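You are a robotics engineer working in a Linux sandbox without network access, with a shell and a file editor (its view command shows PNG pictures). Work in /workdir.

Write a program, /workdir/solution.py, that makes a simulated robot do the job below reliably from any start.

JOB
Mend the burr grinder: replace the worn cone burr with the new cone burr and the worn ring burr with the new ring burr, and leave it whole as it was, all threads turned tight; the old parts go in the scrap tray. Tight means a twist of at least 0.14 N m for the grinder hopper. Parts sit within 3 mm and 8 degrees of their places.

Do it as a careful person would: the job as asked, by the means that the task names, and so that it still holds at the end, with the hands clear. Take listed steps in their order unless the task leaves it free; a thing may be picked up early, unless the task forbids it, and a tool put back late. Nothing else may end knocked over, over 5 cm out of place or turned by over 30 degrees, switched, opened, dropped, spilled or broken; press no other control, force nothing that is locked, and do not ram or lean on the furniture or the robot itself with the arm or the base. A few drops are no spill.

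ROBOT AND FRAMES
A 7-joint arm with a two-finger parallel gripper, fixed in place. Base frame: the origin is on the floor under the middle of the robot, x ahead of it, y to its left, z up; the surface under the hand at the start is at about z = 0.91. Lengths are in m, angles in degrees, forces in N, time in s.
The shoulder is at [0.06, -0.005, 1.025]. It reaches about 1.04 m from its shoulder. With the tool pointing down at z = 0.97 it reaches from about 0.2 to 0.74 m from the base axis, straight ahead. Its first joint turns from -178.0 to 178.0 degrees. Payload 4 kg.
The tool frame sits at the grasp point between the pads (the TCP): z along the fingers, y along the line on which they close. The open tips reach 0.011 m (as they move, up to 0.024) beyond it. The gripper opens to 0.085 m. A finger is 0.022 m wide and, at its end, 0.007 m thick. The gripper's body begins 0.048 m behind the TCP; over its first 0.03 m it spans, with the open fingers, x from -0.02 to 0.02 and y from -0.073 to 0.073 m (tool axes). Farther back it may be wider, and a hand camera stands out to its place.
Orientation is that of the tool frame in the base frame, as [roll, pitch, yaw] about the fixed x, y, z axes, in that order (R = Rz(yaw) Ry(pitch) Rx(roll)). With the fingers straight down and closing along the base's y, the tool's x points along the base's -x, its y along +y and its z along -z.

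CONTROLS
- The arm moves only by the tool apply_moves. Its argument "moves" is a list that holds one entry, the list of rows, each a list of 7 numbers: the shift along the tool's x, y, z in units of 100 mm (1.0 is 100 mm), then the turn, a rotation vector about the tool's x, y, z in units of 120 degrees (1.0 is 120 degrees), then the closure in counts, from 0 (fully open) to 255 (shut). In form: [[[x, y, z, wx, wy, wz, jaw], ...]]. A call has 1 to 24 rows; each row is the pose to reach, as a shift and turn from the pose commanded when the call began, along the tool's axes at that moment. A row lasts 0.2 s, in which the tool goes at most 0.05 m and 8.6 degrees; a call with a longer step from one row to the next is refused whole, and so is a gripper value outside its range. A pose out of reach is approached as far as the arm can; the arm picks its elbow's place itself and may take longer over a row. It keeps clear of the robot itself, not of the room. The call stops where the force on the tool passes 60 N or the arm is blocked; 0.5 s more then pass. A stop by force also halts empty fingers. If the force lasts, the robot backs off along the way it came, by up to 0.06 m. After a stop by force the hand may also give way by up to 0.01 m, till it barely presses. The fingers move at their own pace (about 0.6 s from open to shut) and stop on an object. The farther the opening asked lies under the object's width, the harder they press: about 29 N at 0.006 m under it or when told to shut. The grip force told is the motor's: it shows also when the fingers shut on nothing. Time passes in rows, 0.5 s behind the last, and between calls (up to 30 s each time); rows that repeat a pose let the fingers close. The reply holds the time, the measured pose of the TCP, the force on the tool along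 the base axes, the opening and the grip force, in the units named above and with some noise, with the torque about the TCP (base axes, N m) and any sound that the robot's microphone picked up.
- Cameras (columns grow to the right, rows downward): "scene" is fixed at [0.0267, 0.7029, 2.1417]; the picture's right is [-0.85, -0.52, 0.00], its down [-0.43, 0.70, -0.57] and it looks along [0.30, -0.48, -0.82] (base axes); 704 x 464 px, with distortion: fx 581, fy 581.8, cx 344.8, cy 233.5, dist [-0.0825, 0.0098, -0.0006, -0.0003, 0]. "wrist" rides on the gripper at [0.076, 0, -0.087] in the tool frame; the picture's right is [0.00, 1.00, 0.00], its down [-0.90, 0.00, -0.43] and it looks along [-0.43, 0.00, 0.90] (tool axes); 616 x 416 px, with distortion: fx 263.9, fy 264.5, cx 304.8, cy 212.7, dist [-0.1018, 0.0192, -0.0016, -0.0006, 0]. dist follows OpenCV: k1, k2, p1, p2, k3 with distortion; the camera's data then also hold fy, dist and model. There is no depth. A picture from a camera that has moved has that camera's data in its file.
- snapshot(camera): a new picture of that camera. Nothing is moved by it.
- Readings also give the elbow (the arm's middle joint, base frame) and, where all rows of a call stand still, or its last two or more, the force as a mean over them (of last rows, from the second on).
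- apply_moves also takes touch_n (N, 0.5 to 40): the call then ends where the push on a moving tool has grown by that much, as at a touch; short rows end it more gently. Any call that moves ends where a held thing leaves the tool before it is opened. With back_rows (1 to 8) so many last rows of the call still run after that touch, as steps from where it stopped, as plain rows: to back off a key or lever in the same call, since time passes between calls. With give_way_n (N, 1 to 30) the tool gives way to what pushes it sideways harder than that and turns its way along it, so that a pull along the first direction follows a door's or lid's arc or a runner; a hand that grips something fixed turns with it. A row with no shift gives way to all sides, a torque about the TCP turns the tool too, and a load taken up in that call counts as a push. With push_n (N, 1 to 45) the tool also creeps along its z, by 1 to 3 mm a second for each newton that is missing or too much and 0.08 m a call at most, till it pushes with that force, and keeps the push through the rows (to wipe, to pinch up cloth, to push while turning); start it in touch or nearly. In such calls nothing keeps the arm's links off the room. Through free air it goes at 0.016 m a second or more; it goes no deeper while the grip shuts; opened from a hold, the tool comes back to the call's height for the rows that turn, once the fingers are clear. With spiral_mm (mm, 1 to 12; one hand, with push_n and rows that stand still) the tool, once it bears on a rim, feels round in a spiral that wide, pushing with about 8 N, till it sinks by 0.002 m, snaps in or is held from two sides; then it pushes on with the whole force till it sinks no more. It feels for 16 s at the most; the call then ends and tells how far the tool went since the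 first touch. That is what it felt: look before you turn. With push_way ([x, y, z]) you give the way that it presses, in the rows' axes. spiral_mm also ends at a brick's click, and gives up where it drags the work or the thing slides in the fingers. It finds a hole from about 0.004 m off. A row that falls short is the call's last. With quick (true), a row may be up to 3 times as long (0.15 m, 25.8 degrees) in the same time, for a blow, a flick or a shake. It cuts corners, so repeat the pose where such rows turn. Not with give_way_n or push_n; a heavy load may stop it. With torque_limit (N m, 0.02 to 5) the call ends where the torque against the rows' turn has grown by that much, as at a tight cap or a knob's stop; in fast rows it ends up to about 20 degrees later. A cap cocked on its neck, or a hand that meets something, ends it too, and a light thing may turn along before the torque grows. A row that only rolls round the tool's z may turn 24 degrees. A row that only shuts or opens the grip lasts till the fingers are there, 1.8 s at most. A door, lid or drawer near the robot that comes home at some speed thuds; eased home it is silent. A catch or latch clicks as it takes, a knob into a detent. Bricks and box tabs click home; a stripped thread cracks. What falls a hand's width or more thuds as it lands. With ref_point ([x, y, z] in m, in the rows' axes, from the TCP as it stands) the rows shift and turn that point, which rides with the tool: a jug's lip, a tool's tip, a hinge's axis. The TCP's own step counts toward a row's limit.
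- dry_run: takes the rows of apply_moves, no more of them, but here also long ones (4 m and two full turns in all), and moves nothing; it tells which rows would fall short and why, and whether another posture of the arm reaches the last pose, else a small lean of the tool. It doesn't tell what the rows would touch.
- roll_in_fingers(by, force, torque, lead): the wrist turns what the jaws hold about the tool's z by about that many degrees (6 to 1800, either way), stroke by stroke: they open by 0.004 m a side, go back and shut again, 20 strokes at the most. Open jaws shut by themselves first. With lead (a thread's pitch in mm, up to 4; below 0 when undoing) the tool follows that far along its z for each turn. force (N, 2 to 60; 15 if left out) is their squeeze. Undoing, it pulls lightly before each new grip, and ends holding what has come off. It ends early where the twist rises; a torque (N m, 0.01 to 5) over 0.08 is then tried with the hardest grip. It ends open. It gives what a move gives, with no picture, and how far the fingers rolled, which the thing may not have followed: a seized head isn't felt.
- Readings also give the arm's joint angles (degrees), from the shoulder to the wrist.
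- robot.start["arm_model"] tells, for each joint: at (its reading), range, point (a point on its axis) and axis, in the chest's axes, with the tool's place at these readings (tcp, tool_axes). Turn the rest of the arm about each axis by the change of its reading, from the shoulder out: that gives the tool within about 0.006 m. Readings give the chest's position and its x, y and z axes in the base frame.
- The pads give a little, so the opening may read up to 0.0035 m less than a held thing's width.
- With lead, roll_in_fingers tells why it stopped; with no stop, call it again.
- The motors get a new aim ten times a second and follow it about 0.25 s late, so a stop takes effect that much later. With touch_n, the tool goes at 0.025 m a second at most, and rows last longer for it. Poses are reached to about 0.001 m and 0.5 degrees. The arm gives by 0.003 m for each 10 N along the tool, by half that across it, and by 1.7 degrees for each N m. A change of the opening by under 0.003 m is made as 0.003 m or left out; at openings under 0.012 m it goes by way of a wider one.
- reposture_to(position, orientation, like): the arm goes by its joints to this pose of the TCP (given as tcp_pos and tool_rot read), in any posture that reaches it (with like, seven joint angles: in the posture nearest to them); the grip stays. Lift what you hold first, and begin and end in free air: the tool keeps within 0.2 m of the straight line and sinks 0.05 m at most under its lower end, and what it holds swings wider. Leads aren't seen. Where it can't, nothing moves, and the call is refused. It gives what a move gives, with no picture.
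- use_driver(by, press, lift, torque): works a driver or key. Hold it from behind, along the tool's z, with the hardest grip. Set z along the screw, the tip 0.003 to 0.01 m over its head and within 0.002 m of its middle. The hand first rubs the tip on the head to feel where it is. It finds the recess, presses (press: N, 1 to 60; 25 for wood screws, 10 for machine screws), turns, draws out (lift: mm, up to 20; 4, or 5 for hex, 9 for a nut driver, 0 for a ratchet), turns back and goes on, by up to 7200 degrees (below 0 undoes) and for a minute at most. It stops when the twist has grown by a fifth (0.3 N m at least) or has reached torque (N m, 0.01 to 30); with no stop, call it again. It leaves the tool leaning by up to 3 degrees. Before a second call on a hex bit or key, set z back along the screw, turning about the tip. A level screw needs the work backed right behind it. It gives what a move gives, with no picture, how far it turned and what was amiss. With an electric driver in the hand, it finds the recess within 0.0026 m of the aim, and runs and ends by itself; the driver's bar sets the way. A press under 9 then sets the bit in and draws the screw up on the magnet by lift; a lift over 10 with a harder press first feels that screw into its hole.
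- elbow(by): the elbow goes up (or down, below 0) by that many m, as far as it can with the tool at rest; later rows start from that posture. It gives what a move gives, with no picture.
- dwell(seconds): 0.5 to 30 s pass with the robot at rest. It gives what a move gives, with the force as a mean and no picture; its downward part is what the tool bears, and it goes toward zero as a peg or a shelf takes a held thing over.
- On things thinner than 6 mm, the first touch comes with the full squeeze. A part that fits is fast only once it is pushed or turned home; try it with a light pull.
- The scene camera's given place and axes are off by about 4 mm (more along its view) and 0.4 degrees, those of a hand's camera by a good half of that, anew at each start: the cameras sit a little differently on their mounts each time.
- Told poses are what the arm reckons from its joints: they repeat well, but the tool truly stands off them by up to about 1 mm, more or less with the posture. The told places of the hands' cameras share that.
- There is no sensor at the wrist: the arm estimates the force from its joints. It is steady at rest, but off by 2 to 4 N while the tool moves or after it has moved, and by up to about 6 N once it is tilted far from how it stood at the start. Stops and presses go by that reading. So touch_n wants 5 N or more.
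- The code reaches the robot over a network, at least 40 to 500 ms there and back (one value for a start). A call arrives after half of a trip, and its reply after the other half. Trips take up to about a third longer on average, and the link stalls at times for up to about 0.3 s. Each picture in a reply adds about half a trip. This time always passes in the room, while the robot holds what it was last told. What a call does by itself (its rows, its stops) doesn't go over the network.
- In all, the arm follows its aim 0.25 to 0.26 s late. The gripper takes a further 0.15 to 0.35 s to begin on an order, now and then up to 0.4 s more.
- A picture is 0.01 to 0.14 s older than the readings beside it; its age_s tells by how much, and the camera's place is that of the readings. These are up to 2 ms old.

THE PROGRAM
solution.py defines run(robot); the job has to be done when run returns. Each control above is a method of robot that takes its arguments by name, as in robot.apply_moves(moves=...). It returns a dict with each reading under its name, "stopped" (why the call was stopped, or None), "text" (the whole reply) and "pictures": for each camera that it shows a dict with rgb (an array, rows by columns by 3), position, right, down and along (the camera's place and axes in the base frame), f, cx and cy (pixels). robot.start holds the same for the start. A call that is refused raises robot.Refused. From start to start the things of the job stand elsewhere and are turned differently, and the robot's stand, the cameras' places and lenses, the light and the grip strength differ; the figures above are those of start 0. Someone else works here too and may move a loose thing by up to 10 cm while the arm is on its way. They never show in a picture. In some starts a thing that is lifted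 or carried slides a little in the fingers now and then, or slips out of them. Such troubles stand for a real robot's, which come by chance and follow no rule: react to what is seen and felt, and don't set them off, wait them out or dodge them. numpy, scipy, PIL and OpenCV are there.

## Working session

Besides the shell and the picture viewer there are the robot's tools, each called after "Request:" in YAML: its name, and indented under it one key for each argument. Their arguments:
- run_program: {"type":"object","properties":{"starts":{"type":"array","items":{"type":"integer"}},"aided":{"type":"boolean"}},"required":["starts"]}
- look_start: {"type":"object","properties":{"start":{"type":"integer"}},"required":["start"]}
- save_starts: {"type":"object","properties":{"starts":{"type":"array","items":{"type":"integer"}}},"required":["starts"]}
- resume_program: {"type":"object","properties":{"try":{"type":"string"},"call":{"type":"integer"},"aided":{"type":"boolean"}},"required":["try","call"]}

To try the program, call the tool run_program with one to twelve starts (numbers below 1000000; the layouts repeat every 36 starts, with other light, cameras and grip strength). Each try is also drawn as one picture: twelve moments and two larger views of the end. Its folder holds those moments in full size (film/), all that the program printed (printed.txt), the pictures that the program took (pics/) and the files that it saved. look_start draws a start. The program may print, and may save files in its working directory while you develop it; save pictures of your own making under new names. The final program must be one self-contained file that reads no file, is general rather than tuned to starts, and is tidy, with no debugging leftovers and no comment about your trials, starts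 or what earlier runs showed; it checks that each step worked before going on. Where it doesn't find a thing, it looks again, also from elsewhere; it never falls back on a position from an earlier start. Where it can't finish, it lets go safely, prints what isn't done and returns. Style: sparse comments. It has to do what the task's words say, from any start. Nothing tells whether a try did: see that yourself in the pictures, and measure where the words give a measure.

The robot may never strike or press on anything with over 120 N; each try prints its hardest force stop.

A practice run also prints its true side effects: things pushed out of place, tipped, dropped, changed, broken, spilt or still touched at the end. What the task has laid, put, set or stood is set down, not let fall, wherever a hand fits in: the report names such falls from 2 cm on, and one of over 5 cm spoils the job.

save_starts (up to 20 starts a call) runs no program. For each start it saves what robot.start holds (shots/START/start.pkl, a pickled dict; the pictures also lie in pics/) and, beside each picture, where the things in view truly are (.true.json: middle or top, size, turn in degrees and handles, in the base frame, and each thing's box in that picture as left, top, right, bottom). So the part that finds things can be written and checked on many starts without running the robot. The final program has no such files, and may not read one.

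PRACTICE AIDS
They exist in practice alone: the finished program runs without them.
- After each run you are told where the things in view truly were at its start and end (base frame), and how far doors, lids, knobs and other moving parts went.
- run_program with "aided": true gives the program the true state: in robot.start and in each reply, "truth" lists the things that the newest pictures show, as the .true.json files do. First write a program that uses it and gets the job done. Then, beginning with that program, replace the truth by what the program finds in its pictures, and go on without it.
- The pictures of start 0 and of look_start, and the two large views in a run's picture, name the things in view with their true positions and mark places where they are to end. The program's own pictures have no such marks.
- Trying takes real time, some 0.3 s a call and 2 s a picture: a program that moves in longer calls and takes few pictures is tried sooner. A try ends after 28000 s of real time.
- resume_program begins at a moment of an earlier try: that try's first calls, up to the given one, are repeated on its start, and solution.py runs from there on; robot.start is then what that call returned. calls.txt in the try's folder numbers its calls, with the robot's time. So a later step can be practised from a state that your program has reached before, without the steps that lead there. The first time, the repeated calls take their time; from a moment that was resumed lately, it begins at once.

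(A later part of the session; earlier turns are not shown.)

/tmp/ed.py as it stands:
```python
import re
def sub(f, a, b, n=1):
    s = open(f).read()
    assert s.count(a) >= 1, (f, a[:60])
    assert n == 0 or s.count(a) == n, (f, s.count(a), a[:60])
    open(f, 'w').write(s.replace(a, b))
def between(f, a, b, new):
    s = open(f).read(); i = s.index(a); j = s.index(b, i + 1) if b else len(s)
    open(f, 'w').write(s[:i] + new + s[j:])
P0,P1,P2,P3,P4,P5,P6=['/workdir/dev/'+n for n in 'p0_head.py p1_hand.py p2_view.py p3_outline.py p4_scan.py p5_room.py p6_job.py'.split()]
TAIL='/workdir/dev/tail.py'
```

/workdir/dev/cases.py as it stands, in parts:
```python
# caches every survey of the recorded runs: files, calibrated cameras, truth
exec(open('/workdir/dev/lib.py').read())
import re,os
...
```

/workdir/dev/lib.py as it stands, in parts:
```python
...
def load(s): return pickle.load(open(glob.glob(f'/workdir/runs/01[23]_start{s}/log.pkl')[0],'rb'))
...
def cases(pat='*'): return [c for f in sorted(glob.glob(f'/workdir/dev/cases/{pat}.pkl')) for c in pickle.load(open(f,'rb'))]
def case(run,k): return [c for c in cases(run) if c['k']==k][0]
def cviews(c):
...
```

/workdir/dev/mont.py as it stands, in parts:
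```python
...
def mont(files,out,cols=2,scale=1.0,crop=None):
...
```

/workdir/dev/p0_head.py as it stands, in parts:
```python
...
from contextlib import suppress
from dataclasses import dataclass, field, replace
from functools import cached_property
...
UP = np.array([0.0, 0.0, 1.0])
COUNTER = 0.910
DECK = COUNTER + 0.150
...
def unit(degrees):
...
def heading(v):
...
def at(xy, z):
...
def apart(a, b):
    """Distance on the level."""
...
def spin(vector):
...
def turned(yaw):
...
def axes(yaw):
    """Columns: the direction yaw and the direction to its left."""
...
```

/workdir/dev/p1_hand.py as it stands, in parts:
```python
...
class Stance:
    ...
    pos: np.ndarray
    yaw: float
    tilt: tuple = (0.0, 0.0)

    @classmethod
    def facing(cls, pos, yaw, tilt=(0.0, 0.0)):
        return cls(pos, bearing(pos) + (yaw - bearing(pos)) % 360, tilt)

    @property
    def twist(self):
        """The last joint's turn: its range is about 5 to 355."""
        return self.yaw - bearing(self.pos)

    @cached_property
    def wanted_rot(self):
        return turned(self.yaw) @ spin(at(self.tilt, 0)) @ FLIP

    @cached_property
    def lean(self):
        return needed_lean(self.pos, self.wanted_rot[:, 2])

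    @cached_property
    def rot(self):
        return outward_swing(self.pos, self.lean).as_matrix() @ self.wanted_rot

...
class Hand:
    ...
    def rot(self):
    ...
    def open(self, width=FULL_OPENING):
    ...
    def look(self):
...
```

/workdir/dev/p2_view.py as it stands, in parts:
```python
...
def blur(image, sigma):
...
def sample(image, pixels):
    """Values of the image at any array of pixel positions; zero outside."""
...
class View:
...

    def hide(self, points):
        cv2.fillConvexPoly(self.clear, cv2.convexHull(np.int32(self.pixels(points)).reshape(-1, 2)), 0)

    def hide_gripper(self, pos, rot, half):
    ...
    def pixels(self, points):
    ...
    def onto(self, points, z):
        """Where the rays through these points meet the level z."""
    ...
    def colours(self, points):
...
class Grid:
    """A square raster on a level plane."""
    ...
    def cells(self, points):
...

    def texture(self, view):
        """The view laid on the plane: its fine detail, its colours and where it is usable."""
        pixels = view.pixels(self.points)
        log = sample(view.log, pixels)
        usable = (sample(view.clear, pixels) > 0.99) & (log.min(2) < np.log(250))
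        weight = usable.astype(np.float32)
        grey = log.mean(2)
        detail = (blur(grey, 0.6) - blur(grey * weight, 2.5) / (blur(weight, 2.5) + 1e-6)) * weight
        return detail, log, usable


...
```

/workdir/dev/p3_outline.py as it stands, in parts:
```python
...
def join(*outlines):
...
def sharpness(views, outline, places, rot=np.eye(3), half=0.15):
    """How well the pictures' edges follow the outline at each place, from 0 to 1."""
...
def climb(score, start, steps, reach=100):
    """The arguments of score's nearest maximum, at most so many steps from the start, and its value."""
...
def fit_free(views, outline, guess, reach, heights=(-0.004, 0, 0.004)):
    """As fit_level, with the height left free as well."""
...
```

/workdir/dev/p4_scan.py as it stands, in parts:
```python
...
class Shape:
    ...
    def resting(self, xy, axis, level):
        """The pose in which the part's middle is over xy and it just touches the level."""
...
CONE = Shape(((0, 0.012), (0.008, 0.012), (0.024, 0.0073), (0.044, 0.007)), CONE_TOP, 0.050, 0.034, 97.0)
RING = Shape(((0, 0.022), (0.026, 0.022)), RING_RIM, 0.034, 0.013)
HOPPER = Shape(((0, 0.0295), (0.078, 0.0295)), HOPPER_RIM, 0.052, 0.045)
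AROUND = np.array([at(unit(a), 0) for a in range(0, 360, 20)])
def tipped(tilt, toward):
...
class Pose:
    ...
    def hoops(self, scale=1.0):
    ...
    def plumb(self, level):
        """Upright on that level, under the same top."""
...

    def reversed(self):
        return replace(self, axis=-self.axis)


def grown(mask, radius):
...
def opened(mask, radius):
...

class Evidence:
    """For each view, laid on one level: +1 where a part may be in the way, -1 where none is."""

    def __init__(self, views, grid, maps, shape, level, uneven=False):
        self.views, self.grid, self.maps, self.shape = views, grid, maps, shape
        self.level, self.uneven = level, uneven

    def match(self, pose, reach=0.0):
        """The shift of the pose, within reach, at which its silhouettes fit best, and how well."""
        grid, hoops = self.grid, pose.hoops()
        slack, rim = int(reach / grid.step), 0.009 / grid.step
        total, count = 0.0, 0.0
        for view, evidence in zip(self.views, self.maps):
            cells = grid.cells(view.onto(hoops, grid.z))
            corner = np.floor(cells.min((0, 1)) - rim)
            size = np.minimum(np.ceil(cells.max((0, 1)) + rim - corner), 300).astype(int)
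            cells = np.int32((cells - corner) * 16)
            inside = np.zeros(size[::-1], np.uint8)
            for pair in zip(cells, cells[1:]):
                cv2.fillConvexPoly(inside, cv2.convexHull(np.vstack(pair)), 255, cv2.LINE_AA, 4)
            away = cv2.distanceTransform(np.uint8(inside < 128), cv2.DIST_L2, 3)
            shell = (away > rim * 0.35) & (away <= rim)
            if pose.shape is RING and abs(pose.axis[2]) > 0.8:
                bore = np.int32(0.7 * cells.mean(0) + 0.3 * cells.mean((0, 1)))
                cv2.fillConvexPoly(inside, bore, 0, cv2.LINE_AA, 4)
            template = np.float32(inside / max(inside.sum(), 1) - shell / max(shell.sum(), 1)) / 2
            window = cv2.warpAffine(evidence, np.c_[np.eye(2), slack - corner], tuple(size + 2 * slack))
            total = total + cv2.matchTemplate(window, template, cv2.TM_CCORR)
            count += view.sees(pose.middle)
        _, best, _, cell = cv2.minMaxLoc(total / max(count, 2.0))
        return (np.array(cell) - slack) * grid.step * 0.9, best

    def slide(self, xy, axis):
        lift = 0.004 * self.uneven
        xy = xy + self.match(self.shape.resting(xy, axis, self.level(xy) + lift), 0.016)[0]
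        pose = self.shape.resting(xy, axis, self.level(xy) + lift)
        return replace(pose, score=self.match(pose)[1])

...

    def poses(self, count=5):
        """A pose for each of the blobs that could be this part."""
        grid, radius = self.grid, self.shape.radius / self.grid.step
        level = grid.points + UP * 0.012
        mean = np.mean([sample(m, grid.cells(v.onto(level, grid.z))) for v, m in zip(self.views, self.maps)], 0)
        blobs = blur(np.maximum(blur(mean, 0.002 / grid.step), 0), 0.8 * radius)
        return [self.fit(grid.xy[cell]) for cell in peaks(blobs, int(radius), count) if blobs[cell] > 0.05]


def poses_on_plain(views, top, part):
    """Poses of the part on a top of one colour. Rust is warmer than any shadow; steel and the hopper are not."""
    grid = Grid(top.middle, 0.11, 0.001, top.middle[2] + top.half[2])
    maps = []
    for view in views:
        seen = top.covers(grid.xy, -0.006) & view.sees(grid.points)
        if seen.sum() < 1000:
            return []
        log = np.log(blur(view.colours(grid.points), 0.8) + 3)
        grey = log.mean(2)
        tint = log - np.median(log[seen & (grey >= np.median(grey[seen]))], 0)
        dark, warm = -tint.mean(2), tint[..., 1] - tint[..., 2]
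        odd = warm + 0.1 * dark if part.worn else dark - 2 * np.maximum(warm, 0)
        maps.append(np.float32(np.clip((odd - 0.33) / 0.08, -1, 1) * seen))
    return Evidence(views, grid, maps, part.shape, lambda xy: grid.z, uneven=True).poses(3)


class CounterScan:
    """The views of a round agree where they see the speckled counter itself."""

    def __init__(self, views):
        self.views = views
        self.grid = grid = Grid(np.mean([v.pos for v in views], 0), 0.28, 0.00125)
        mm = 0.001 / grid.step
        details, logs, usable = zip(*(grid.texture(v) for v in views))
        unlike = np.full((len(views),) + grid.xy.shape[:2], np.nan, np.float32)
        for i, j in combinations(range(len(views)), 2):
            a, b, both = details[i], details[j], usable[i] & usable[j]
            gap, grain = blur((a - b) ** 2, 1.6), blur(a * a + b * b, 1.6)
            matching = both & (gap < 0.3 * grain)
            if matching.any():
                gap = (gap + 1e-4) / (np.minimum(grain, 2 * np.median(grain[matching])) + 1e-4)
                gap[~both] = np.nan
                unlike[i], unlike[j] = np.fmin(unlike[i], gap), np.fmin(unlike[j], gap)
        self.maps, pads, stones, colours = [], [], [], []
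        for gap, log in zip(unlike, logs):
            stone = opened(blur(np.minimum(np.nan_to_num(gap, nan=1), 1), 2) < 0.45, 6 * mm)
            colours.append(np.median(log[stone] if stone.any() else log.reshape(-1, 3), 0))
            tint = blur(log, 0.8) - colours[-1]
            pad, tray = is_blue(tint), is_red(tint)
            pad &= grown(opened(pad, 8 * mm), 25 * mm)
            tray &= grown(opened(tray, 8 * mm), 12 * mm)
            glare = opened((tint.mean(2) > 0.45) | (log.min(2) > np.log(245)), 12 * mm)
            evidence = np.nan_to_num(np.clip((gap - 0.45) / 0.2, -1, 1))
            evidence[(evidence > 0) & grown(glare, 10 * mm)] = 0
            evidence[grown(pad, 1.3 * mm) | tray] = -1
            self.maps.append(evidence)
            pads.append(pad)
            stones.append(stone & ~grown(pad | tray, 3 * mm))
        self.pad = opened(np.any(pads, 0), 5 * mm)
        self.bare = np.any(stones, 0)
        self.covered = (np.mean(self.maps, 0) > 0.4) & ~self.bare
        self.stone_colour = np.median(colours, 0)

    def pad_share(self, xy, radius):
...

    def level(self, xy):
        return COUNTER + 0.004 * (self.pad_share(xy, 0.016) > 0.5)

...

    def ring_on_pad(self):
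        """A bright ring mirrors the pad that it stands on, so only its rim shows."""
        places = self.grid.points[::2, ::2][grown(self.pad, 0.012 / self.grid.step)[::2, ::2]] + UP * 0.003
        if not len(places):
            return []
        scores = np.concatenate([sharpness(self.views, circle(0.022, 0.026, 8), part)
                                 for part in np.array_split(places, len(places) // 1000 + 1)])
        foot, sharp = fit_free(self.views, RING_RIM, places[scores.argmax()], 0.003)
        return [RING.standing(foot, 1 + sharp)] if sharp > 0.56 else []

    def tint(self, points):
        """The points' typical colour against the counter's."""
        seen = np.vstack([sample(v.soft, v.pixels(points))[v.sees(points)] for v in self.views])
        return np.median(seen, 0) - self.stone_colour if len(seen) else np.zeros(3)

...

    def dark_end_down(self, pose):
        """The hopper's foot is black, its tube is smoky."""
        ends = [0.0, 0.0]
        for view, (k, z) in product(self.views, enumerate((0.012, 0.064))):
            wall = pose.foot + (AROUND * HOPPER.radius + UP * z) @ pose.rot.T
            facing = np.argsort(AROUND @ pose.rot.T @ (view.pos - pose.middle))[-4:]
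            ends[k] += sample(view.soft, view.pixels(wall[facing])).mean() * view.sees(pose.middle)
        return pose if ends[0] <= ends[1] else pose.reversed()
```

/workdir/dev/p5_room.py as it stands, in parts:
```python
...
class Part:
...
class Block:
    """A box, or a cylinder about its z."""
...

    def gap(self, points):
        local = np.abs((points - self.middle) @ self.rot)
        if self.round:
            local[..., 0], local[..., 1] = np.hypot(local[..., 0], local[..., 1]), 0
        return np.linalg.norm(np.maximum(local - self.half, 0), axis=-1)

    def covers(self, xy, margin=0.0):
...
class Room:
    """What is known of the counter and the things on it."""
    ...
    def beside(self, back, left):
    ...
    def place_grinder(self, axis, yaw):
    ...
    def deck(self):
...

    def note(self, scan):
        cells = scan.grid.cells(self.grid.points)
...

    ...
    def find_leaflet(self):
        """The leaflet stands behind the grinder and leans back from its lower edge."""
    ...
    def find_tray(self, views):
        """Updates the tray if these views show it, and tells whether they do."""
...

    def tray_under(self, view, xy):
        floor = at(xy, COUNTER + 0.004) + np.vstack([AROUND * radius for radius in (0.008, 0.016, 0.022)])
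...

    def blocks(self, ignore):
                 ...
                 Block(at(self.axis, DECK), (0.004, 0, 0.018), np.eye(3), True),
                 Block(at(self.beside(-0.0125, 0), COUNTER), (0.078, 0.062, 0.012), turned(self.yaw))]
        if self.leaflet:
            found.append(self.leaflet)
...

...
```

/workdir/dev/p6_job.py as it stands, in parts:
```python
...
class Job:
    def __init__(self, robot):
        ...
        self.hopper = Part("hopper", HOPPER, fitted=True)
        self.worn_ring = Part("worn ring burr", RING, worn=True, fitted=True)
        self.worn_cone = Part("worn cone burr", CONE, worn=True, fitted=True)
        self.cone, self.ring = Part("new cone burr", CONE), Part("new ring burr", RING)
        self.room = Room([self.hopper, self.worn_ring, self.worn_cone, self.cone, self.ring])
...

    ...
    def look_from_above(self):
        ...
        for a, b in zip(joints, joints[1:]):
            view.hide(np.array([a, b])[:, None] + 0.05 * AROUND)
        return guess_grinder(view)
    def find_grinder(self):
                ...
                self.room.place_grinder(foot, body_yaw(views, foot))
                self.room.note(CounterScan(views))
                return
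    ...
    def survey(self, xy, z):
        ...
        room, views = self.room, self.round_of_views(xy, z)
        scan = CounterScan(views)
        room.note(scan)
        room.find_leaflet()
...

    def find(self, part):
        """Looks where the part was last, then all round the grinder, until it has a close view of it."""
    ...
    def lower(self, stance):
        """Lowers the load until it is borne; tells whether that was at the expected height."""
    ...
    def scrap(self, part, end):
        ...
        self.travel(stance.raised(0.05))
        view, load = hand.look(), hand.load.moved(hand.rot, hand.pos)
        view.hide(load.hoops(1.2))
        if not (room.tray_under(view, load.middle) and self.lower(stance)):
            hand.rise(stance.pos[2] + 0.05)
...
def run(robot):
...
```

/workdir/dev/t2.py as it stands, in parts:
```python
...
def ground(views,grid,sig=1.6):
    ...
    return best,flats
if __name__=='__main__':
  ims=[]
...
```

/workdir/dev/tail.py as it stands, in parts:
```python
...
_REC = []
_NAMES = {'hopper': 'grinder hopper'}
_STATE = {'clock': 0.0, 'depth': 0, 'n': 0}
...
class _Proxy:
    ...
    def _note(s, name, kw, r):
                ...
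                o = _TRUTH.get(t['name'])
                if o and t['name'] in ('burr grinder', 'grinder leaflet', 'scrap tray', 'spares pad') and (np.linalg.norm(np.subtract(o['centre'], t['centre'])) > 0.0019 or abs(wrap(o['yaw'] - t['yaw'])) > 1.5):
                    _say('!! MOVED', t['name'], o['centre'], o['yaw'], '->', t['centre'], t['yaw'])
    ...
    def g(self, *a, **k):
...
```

```bash
cd /workdir && mkdir -p dev/bak2 && cp dev/p*.py dev/tail.py dev/bak2/ && cat > /tmp/e.py <<'E'
exec(open('/tmp/ed.py').read())
between(P4,'class Evidence:','    def match(','''def rustiness(tint):
    """From -1 to 1. The worn burrs are browner than the counter and yellower than the tray."""
    red, yellow = tint[..., 0] - tint[..., 1], tint[..., 1] - tint[..., 2]
    return np.clip(np.minimum(red - 0.1, yellow - 0.3 * red + 0.03) / 0.04, -1, 1)


def slope(log):
    return np.linalg.norm(np.gradient(blur(log, 0.8), axis=(0, 1)), axis=(0, 3))


class Evidence:
    """For each view, laid on one level: +1 where a part may be in the way, -1 where none is.

    ground(xy) gives the height of what a part rests on there, and whether that is uneven."""

    def __init__(self, views, grid, maps, shape, ground):
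        self.views, self.grid, self.maps, self.shape, self.ground = views, grid, maps, shape, ground

''')
sub(P4,'''            if pose.shape is RING and abs(pose.axis[2]) > 0.8:
                bore = np.int32(0.7 * cells.mean(0) + 0.3 * cells.mean((0, 1)))
                cv2.fillConvexPoly(inside, bore, 0, cv2.LINE_AA, 4)
''','''            if pose.shape is RING:
                area, bore = cv2.intersectConvexConvex(*np.float32(0.87 * cells + 0.13 * cells.mean(1, keepdims=True)))
                if area > 0:
                    cv2.fillConvexPoly(inside, np.int32(bore), 0, cv2.LINE_AA, 4)
''')
between(P4,'    def slide(self','    def poses(self, count','''    def slide(self, xy, axis, level):
        xy = xy + self.match(self.shape.resting(xy, axis, level), 0.016)[0]
        pose = self.shape.resting(xy, axis, level)
        return replace(pose, score=self.match(pose)[1])

    def refine(self, pose):
        """Adjusts place and tilt (and on uneven ground the height) by silhouettes and the top's outline."""
        level, uneven = self.ground(pose.middle)

        def moved(x):
            lift = abs(x[4]) if uneven else 0
            return self.shape.resting(x[:2], spin(pose.rot @ at(x[2:4], 0)) @ pose.axis, level + lift)

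        def score(x):
            p = moved(x)
            edges = sharpness(self.views, self.shape.top, p.foot, p.rot)
            return self.match(p)[1] + 0.5 * (edges - 0.4) * max(p.axis[2], 0.3)

        free = 4 + uneven
        x, best = climb(score, [*pose.middle[:2], 0, 0, 0.002][:free], np.array([0.0015, 0.0015, 5, 5, 0.003])[:free])
        return replace(moved(x), score=best)

    def fit(self, xy):
        """The pose near xy that explains the views best."""
        shape, (level, uneven) = self.shape, self.ground(xy)
        standing = self.slide(xy, UP, level)
        if shape is not CONE and standing.score > 0.1:
            foot, sharp = fit_free(self.views, shape.top, standing.foot, 0.0075)
            if sharp > 0.56 and abs(foot[2] - level) < 0.010:
                return shape.standing(foot, 1 + sharp)
        tilts = (20, 55, shape.lying_tilt, 125) if uneven else (shape.lying_tilt,)
        options = [max((self.slide(xy, tipped(tilt, a), level + 0.002 * uneven) for a in range(0, 360, 20)),
                       key=lambda p: p.score) for tilt in tilts] + [standing] * (shape is CONE)
        options = sorted(options, key=lambda p: -p.score)[:2 + uneven]
        return max((self.refine(p) if p.score > 0.33 else p for p in options), key=lambda p: p.score)

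''')
sub(P4,'lambda xy: grid.z, uneven=True)','lambda xy: (grid.z, True))')
between(P4,'class CounterScan:','        self.grid = grid','''class CounterScan:
    """The views of a round agree where they see the speckled counter itself."""

    def __init__(self, views, room):
        self.views, self.room = [view.without(room.head.corners) for view in views], room
''')
sub(P4,'zip(*(grid.texture(v) for v in views))','zip(*(grid.texture(v) for v in self.views))')
sub(P4,'''        self.maps, pads, stones, colours = [], [], [], []
        for gap, log in zip(unlike, logs):''','''        self.maps, self.rust, self.grinder, pads, stones, colours = [], [], [], [], [], []
        for view, gap, log, seen in zip(views, unlike, logs, usable):''')
sub(P4,'''            self.maps.append(evidence)
''','''            body, head = (grid.silhouette(view, np.vstack([b.corners for b in blocks]))
                          for blocks in ((room.head, room.plate), (room.head,)))
            plain = grown(opened(slope(log) < 0.05, 4 * mm), 2.5 * mm) | (tint.mean(2) < -0.7)
            self.grinder.append(grown(body, 5 * mm) & plain | head)
            self.rust.append(np.where(stone, -1, rustiness(tint)) * seen)
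            self.maps.append(evidence)
''')
between(P4,'    def level(self, xy):','    def ring_on_pad','''    def ground(self, xy):
        room, point = self.room, at(xy, COUNTER + 0.008)
        tops = [block for block in (room.plate, room.tray) if block and block.covers(point)]
        level = tops[0].top if tops else COUNTER + 0.004 * (self.pad_share(xy, 0.016) > 0.5)
        near = any(block.covers(point, 0.024) for block in (room.plate, room.tray) if block)
        return level, near or 0.05 < self.pad_share(xy, 0.018) < 0.95

    def poses(self, part):
        shape, step, maps = part.shape, self.grid.step, []
        widest, longest = 1.3 * shape.radius + 0.008, 1.9 * (shape.height + shape.radius) + 0.024
        for evidence, rust, grinder in zip(self.maps, self.rust, self.grinder):
            solid = np.where(evidence == 0, 1, evidence)
            if part.worn:
                solid = evidence = rust
            else:
                rusty = opened(rust > 0, 0.003 / step)
                solid, evidence = np.where(grinder | rusty, -1, solid), np.where(rusty, -1, evidence * ~grinder)
            solid = blur(solid, 0.0025 / step) > 0
            bulky = grown(opened(solid, widest / step), 0.45 * widest / step)
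            _, labels, boxes, _ = cv2.connectedComponentsWithStats(np.uint8(solid & ~bulky))
            bulky |= solid & (np.hypot(boxes[:, 2], boxes[:, 3]) > longest / step)[labels]
            maps.append(np.float32(np.where(bulky & (evidence > 0), 0, evidence)))
        found = Evidence(self.views, self.grid, maps, shape, self.ground).poses()
        return found + self.ring_on_pad() if shape is RING and not part.worn else found

''')
between(P4,'    def tint(self, points):','    def dark_end_down','')
sub(P2,'''    def hide(self, points):
        cv2.fillConvexPoly(self.clear, cv2.convexHull(np.int32(self.pixels(points)).reshape(-1, 2)), 0)
''','''    def without(self, points):
        """The same view with the solid that has these corners blanked out."""
        view = copy(self)
        view.clear = cv2.fillConvexPoly(self.clear.copy(), cv2.convexHull(np.int32(self.pixels(points)).reshape(-1, 2)), 0)
        return view
''')
sub(P2,'''    def texture(self, view):''','''    def silhouette(self, view, corners):
        hull = cv2.convexHull(np.int32(self.cells(view.onto(corners, self.z))))
        return cv2.fillConvexPoly(np.zeros(self.xy.shape[:2], np.uint8), hull, 1) > 0

    def texture(self, view):''')
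sub(P0,'from dataclasses','from copy import copy\nfrom dataclasses')
sub(P5,'''    def gap(self, points):''','''    @property
    def top(self):
        return self.middle[2] + self.half[2]

    @property
    def corners(self):
        return self.middle + np.array(list(product((-1, 1), repeat=3))) * self.half @ self.rot.T

    def gap(self, points):''')
sub(P5,'''    def note(self, scan):''','''    @property
    def head(self):
        return Block(at(self.axis, DECK - 0.025), (0.0625, 0.058, 0.025), turned(self.yaw))

    @property
    def plate(self):
        return Block(at(self.beside(-0.0125, 0), COUNTER + 0.006), (0.078, 0.062, 0.006), turned(self.yaw))

    def note(self, scan):''')
sub(P5,''',
                 Block(at(self.beside(-0.0125, 0), COUNTER), (0.078, 0.062, 0.012), turned(self.yaw))]''',', self.plate]')
sub(P5,'''    def tray_under(''','''    def find_parts(self, views, scan, parts):
        """Updates the poses of those of the parts that the views show, and returns these."""
        finds = []
        for part in parts:
            poses = [p for p in scan.poses(part) if not self.deck.covers(p.middle, -0.005)]
            if apart(scan.grid.xy.mean((0, 1)), self.axis) < 0.07:
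                poses += poses_on_plain(views, self.deck, part)
            finds += [(pose, part) for pose in poses if pose.score > 0.5]
        taken, seen = [p.pose for p in self.parts if p not in parts and not p.fitted], []
        for pose, part in sorted(finds, key=lambda find: -find[0].score):
            if part in seen or any(pose.overlaps(other) for other in taken):
                continue
            if part.shape is HOPPER:
                pose = scan.dark_end_down(pose)
            elif part.shape is RING and part.pose and pose.axis @ part.pose.axis < -0.3:
                pose = pose.reversed()
            part.steady = pose.tilt < 10 and not 0.05 < scan.pad_share(pose.foot, part.shape.radius + 0.005) < 0.95
            level = scan.ground(pose.foot)[0] if pose.foot[2] < DECK - 0.02 else pose.foot[2]
            part.pose = pose.plumb(level) if part.steady else pose
            taken.append(pose)
            seen.append(part)
        return seen

    def tray_under(''')
sub(P4,'''    def reversed(self):''','''    def overlaps(self, other):
        return np.linalg.norm(self.middle - other.middle) < 0.8 * (self.shape.radius + other.shape.radius)

    def reversed(self):''')
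sub(P4,"top.middle[2] + top.half[2]","top.top")
between(P6,'        scan = CounterScan(views)\n','    def find(self','''        scan = CounterScan(views, room)
        room.note(scan)
        room.find_leaflet()
        room.find_tray(views)
        return room.find_parts(views, scan, [p for p in room.parts if not p.fitted and p not in self.scrapped])

''')
sub(P6,'CounterScan(views))','CounterScan(views, self.room))')
sub(P6,'view.hide(np.array([a, b])[:, None] + 0.05 * AROUND)','view = view.without(np.array([a, b])[:, None] + 0.05 * AROUND)')
sub(P6,'''        view, load = hand.look(), hand.load.moved(hand.rot, hand.pos)
        view.hide(load.hoops(1.2))
        if not (room.tray_under(view, load.middle) and self.lower(stance)):''','''        load = hand.load.moved(hand.rot, hand.pos)
        if not (room.tray_under(hand.look().without(load.hoops(1.2)), load.middle) and self.lower(stance)):''')
E
python /tmp/e.py && cat > dev/ev.py <<'E'
# offline check of the part finder: ev.py [all | hard | run:k ...]
exec(open('/workdir/dev/lib.py').read())
from multiprocessing import Pool
cv2.setNumThreads(1)
NAMES={'hopper':'grinder hopper'}
def setup(c):
    parts=[Part("hopper",HOPPER),Part("worn ring burr",RING,worn=True),Part("worn cone burr",CONE,worn=True),Part("new cone burr",CONE),Part("new ring burr",RING)]
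    room=Room(parts); K=c['known']; g=K['burr grinder']; ax=np.array(g['centre'][:2])+0.0125*unit(g['yaw']+90)
    for p in parts:
        t=K.get(NAMES.get(p.name,p.name))
        p.fitted=(t is None and p.worn) or (t is not None and apart(t['centre'],ax)<0.004 and t['tilt']<3)
    room.place_grinder(ax+[0.001,-0.001],g['yaw']+90.5)
    t=K.get('scrap tray')
    if t: room.tray=Block(at(t['centre'],COUNTER+0.002),(0.067,0.057,0.002),turned(t['yaw']))
    return room,parts
def one(c):
    t0=time.time(); room,parts=setup(c); vs=cviews(c); scan=CounterScan(vs,room)
    seen=room.find_parts(vs,scan,[p for p in parts if not p.fitted]); mid=np.mean([v.pos for v in vs],0); out=[]
    for p in parts:
        if p.fitted: continue
        t=c['known'].get(NAMES.get(p.name,p.name)); d=apart(t['centre'],mid)*1000 if t else 999
        G=np.round((np.array(t['centre'][:2])-room.axis)@axes(room.yaw)*1000).astype(int).tolist() if t else None
        out.append(dict(run=c['run'],k=c['k'],name=p.name,d=d,z=vs[0].tcp[2],G=G,t=t,pose=(p.pose.middle,p.pose.tilt,heading(p.pose.axis),p.pose.score,p.steady) if p in seen else None,time=time.time()-t0))
    return out
def line_(o):
    t=o['t']; s='%s:%d %s d%.0f z%.0f G%s'%(o['run'].replace('_start','_'),o['k'],o['name'].replace(' burr',''),o['d'],o['z']*1000,o['G'])+(' T%d'%t['tilt'] if t else '')
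    if o['pose']: m,tl,h,sc,st=o['pose']; s+=' -> err %s tilt %.0f>%.0f sc %.2f'%(np.round((m-t['centre'])*1000).astype(int).tolist() if t else np.round(m,2),tl,h,sc)
    return s
def kind(o):
    t=o['t']
    if not o['pose']: return 'miss'
    if not t: return 'false'
    e=np.linalg.norm(o['pose'][0]-t['centre']); dt=abs(o['pose'][1]-t['tilt'])
    if 'ring' in o['name']: dt=min(dt,abs(180-o['pose'][1]-t['tilt']))
    return 'false' if e>0.025 else 'ok' if e<(0.005 if o['d']<60 else 0.012) and dt<16 else 'poor'
def odd(c):
    mid=np.mean([v['pos'] for v in c['views']],0)
    return any(('burr' in n or 'hopper' in n) and n!='burr grinder' and apart(t['centre'],mid)<0.12 and (t['tilt']>3 or 'worn' in n or (t['centre'][2]>1 and 'hopper' not in n)) for n,t in c['truth'].items())
if __name__=='__main__':
    C=cases(); a=sys.argv[1:]
    if a[0]=='hard':
        keep={}
        for c in C:
            if odd(c): keep.setdefault((c['run'],*np.round(np.mean([v['pos'] for v in c['views']],0)*50),str([(n,np.round(t['centre'],2).tolist()) for n,t in sorted(c['known'].items())])),c)
        C=list(keep.values())
    elif a[0]!='all': C=[c for c in C if any(c['run'].replace('_start','_').startswith(x) if ':' not in x else x=='%s:%d'%(c['run'].replace('_start','_'),c['k']) for x in a)]
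    with Pool(2) as p: O=[o for r in p.map(one,C,1) for o in r]
    pickle.dump(O,open('/tmp/O.pkl','wb'))
    from collections import Counter
    for lo,hi in ((0,60),(60,120),(120,200),(200,9999)): print(lo,hi,dict(Counter(kind(o) for o in O if lo<=o['d']<hi)))
    print(len(C),'cases; time',np.mean([o['time'] for o in O]).round(1))
    for o in O:
        if kind(o)=='false' or (kind(o)!='ok' and o['d']<120) or ':' in a[0]: print(kind(o),line_(o))
E
export OMP_NUM_THREADS=1 OPENBLAS_NUM_THREADS=1; time python dev/ev.py hard
```

```text
Traceback (most recent call last):
  File "/workdir/dev/ev.py", line 44, in <module>
    if odd(c): keep.setdefault((c['run'],*np.round(np.mean([v['pos'] for v in c['views']],0)*50),str([(n,np.round(t['centre'],2).tolist()) for n,t in sorted(c['known'].items())])),c)
                                                                                                                  ~^^^^^^^^^^
KeyError: 'centre'

real	0m0.369s
user	0m0.308s
sys	0m0.052s
```

```bash
cd /workdir && sed -i "s/for n,t in sorted(c\['known'\].items())\])),c)/for n,t in sorted(c['known'].items()) if 'centre' in t])),c)/" dev/ev.py && export OMP_NUM_THREADS=1 OPENBLAS_NUM_THREADS=1; time python dev/ev.py hard
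```

```text
multiprocessing.pool.RemoteTraceback: 
"""
Traceback (most recent call last):
  File "/workdir/dev/ev.py", line 17, in one
    t0=time.time(); room,parts=setup(c); vs=cviews(c); scan=CounterScan(vs,room)
                               ~~~~~^^^
  File "/workdir/dev/ev.py", line 14, in setup
    if t: room.tray=Block(at(t['centre'],COUNTER+0.002),(0.067,0.057,0.002),turned(t['yaw']))
                             ~^^^^^^^^^^
KeyError: 'centre'
"""

The above exception was the direct cause of the following exception:

Traceback (most recent call last):
  File "/workdir/dev/ev.py", line 47, in <module>
    with Pool(2) as p: O=[o for r in p.map(one,C,1) for o in r]
                                     ~~~~~^^^^^^^^^
KeyError: 'centre'

real	4m29.326s
user	8m50.765s
sys	0m3.633s
```

```bash
cd /workdir && export OMP_NUM_THREADS=1 OPENBLAS_NUM_THREADS=1; python - <<'E'
import sys; sys.argv=['x']; __name__='m'
exec(open('/workdir/dev/ev.py').read())
C=cases(); from collections import Counter
print(Counter(n for c in C for n,t in c['known'].items() if 'centre' not in t)); print([t for c in C for n,t in c['known'].items() if 'centre' not in t][:1])
import cProfile,pstats
c=case('024_start30',259)
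cProfile.run('one(c)','/tmp/prof'); pstats.Stats('/tmp/prof').sort_stats('cumtime').print_stats(22)
E
```

```text
Counter({'scrap tray': 83})
[{'name': 'scrap tray', 'top': [0.46, -0.224, 0.914], 'size': [0.134, 0.114], 'yaw': -79.0}]
Sat Jan  2 06:17:53 2027    /tmp/prof

         3002230 function calls (2988320 primitive calls) in 6.638 seconds

   Ordered by: cumulative time
   List reduced from 296 to 22 due to restriction <22>

   ncalls  tottime  percall  cumtime  percall filename:lineno(function)
        1    0.000    0.000    6.639    6.639 {built-in method builtins.exec}
        1    0.001    0.001    6.639    6.639 <string>:1(<module>)
        1    0.000    0.000    6.638    6.638 <string>:16(one)
        1    0.000    0.000    6.315    6.315 /workdir/dev/p5_room.py:150(find_parts)
        5    0.017    0.003    6.299    1.260 /workdir/dev/p4_scan.py:260(poses)
        5    0.010    0.002    5.984    1.197 /workdir/dev/p4_scan.py:182(poses)
       15    0.000    0.000    5.819    0.388 /workdir/dev/p4_scan.py:168(fit)
14128/314    0.004    0.000    5.426    0.017 {built-in method builtins.max}
       52    0.001    0.000    3.556    0.068 /workdir/dev/p3_outline.py:42(climb)
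     2429    0.004    0.000    3.489    0.001 /workdir/dev/p3_outline.py:46(<lambda>)
     1487    0.246    0.000    3.444    0.002 /workdir/dev/p4_scan.py:120(match)
     2465    0.183    0.000    2.440    0.001 /workdir/dev/p3_outline.py:27(sharpness)
       33    0.000    0.000    2.077    0.063 /workdir/dev/p4_scan.py:180(<genexpr>)
        8    0.000    0.000    2.077    0.260 /workdir/dev/p4_scan.py:151(refine)
      701    0.004    0.000    2.052    0.003 /workdir/dev/p4_scan.py:159(score)
      393    0.002    0.000    2.026    0.005 /workdir/dev/p4_scan.py:146(slide)
      399    0.001    0.000    1.948    0.005 /workdir/dev/p4_scan.py:177(<genexpr>)
       11    0.000    0.000    1.874    0.170 /workdir/dev/p3_outline.py:61(fit_free)
     5948    1.866    0.000    1.866    0.000 {matchTemplate}
```

```bash
cd /workdir && cat > /tmp/e.py <<'E'
exec(open('/tmp/ed.py').read())
f='/workdir/dev/ev.py'
sub(f,"at(t['centre'],COUNTER+0.002)","at(t.get('centre') or t['top'],COUNTER+0.002)")
sub(f,"    seen=room.find_parts(vs,scan,[p for p in parts if not p.fitted]); mid=np.mean([v.pos for v in vs],0); out=[]\n","""    if 'only' in c: parts=room.parts=[p for p in parts if NAMES.get(p.name,p.name) in c['only']]
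    seen=room.find_parts(vs,scan,[p for p in parts if not p.fitted]); mid=np.mean([v.pos for v in vs],0); out=[]
""")
between(f,"def odd(c):","    elif a[0]!='all'","""def odd(c):
    mid=np.mean([v['pos'] for v in c['views']],0)
    return [(n,tuple(np.round(t['centre'],2)),round(apart(t['centre'],mid)*25),round(mid[2]*30)) for n,t in c['truth'].items() if ('burr' in n or 'hopper' in n) and n!='burr grinder' and apart(t['centre'],mid)<0.12 and (t['tilt']>3 or 'worn' in n or (t['centre'][2]>1 and 'hopper' not in n))]
if __name__=='__main__':
    C=cases(); a=sys.argv[1:]
    if a[0]=='hard':
        had=set(); keep=[]
        for c in C:
            if a[1:] and not any(c['run'].replace('_start','_').startswith(x) for x in a[1:]): continue
            new={(c['run'],*o) for o in odd(c)}-had; had|=new
            if new: keep.append(dict(c,only=[o[1] for o in new]))
        C=keep
""")
E
python /tmp/e.py; export OMP_NUM_THREADS=1 OPENBLAS_NUM_THREADS=1; time python dev/ev.py hard
```

```text
0 60 {'ok': 30, 'poor': 4, 'false': 5, 'miss': 5}
60 120 {'ok': 20, 'false': 6, 'miss': 6, 'poor': 1}
120 200 {}
200 9999 {}
66 cases; time 2.2
poor 022_19:99 new cone d33 z1106 G[-198, 143] T13 -> err [9, -1, -3] tilt 137>-5 sc 0.61
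false 022_20:150 new cone d84 z1170 G[-85, 76] T126 -> err [-39, 38, 5] tilt 53>-162 sc 0.52
false 022_20:158 new cone d113 z1170 G[-85, 76] T126 -> err [-33, 53, -6] tilt 97>77 sc 0.71
false 022_20:175 new cone d2 z1105 G[-85, 76] T126 -> err [-45, 40, -7] tilt 93>-178 sc 0.56
miss 022_20:192 worn ring d43 z1170 G[-99, -144] T0
false 022_20:266 new cone d12 z1170 G[-85, 76] T126 -> err [-47, 40, -8] tilt 98>-177 sc 0.56
miss 024_25:111 worn ring d63 z1106 G[-34, -175] T0
false 024_25:199 new cone d41 z1170 G[-50, 51] T0 -> err [32, 76, -160] tilt 95>-4 sc 0.62
false 024_25:215 new cone d71 z1170 G[-50, 51] T0 -> err [35, 73, -147] tilt 50>-160 sc 0.73
miss 024_27:121 worn ring d77 z1170 G[-47, -148] T0
poor 024_29:86 worn ring d67 z1170 G[57, -109] T90 -> err [8, -6, -9] tilt 0>0 sc 1.57
poor 024_30:81 worn ring d20 z1105 G[-72, -116] T40 -> err [3, -7, -10] tilt 0>0 sc 1.60
miss 024_30:116 worn ring d61 z1104 G[-64, -131] T0
miss 024_30:125 worn ring d64 z1170 G[-64, -131] T0
miss 024_30:134 worn ring d41 z1105 G[-64, -131] T0
false 024_30:227 new cone d79 z1170 G[-12, 79] T98 -> err [-132, 40, 8] tilt 73>19 sc 0.61
false 024_31:170 new cone d39 z1169 G[8, 87] T98 -> err [57, 214, 4] tilt 110>24 sc 0.57
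miss 024_31:206 new cone d86 z1170 G[8, 87] T98
poor 024_31:248 new cone d11 z1170 G[8, 87] T98 -> err [10, 7, 12] tilt 0>0 sc 0.59
poor 024_31:303 new cone d16 z1170 G[4, 87] T98 -> err [11, 4, 12] tilt 0>0 sc 0.58
false 024_31:339 new cone d86 z1170 G[4, 87] T98 -> err [118, -94, 2] tilt 102>95 sc 0.50
miss 024_33:131 worn ring d16 z1105 G[3, -144] T0
false 024_33:140 worn ring d29 z1170 G[3, -144] T0 -> err [17, 59, -4] tilt 0>0 sc 1.58
miss 024_33:140 worn cone d87 z1170 G[17, -73] T45
miss 024_35:114 worn ring d37 z1105 G[-51, -198] T0
false 024_35:123 worn ring d85 z1170 G[-51, -198] T0 -> err [80, -14, -4] tilt 0>0 sc 1.57
miss 024_35:123 worn cone d21 z1170 G[24, -137] T98
real	1m5.486s
user	2m7.410s
sys	0m1.914s
```

```bash
cd /workdir && cat > /tmp/e.py <<'E'
exec(open('/tmp/ed.py').read())
f='/workdir/dev/ev.py'
sub(f,"""    if 'only' in c: parts=room.parts=[p for p in parts if NAMES.get(p.name,p.name) in c['only']]
""","""    if 'only' in c:
        for p in parts:
            n=NAMES.get(p.name,p.name)
            if n not in c['only'] and not p.fitted: p.pose=Pose(p.shape,np.array(c['known'].get(n,{'centre':[0,0,0]})['centre']),UP)
        parts=[p for p in parts if NAMES.get(p.name,p.name) in c['only']]
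""")
E
python /tmp/e.py; cat > dev/dbg.py <<'E'
# dbg.py run:k:part ... -> evidence maps and candidate fits
import sys; args=sys.argv[1:]; __name__='m'
exec(open('/workdir/dev/ev.py').read())
ims=[]; got=[]
_p=Evidence.poses
def poses(self,*a): r=_p(self,*a); got.append((self,r)); return r
Evidence.poses=poses
for a in args:
    run,k,n=a.split(':'); c=case(run.replace('_','_start'),int(k)); room,parts=setup(c); vs=cviews(c); scan=CounterScan(vs,room)
    part=[p for p in parts if ''.join(w[0] for w in p.name.split()[:2])==n][0]; t=c['known'][NAMES.get(part.name,part.name)]; p=np.array(t['centre']); got.clear()
    room.parts=[part]; room.find_parts(vs,scan,[part]); ev,ps=got[-1 if p[2]>1.03 else 0]
    print(a,'T',t['tilt'],t['yaw'],' | '.join('%s t%.0f>%.0f %.2f'%(np.round((q.middle-p)*1000).astype(int).tolist(),q.tilt,heading(q.axis),q.score) for q in ps))
    best=min(ps,key=lambda q:apart(q.middle,p)) if ps else None
    for v,m in zip(ev.views,ev.maps):
        g=Grid(v.onto(p,ev.grid.z),0.055,0.11/179.5,ev.grid.z)
        im=np.uint8(v.colours(g.points).clip(0,255))[...,::-1].copy(); e=cv2.cvtColor(np.uint8(127+127*sample(m,ev.grid.cells(g.points))),cv2.COLOR_GRAY2BGR)
        if best:
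            for h in g.cells(v.onto(best.hoops(),g.z)): cv2.polylines(e,[np.int32(h)],True,(0,0,255),1)
        ims+=[im,e]
mont(ims,'v/a.png',8,1)
E
export OMP_NUM_THREADS=1 OPENBLAS_NUM_THREADS=1; python dev/dbg.py 024_30:134:wr 024_33:131:wr 024_29:86:wr 024_30:81:wr 024_35:123:wc 022_19:99:nc 022_20:175:nc 024_31:248:nc
```

```text
024_30:134:wr T 0 -122.0 [14, -27, 10] t87>24 0.39
024_33:131:wr T 0 -164.0 [14, 67, 6] t86>65 0.66
024_29:86:wr T 90 -62.0 [8, -6, -15] t0>0 1.57
024_30:81:wr T 40 -162.0 [3, -7, -14] t0>0 1.60
024_35:123:wc T 98 -102.0 [0, -2, 0] t98>-17 0.92 | [-102, -4, 6] t97>-20 0.26
022_19:99:nc T 13 -60.0 [116, 71, -9] t112>33 0.57 | [98, 97, -11] t108>37 0.57 | [9, -1, -3] t137>-5 0.61 | [280, -93, -12] t97>-40 0.29 | [269, 34, -14] t97>0 0.18
022_20:175:nc T 126 89.0 [-45, 40, -7] t93>-178 0.56 | [2, 0, 2] t131>70 0.54 | [90, -16, 6] t97>20 0.25 | [150, -19, 2] t125>-20 0.29 | [-72, 81, 6] t125>120 0.28
024_31:248:nc T 98 -35.0 [59, 217, 0] t99>22 0.56 | [9, 9, 13] t6>-61 0.59 | [-201, 103, 0] t97>80 0.27 | [-237, 140, 0] t97>140 0.18 | [-98, -46, 2] t99>-104 0.49
```

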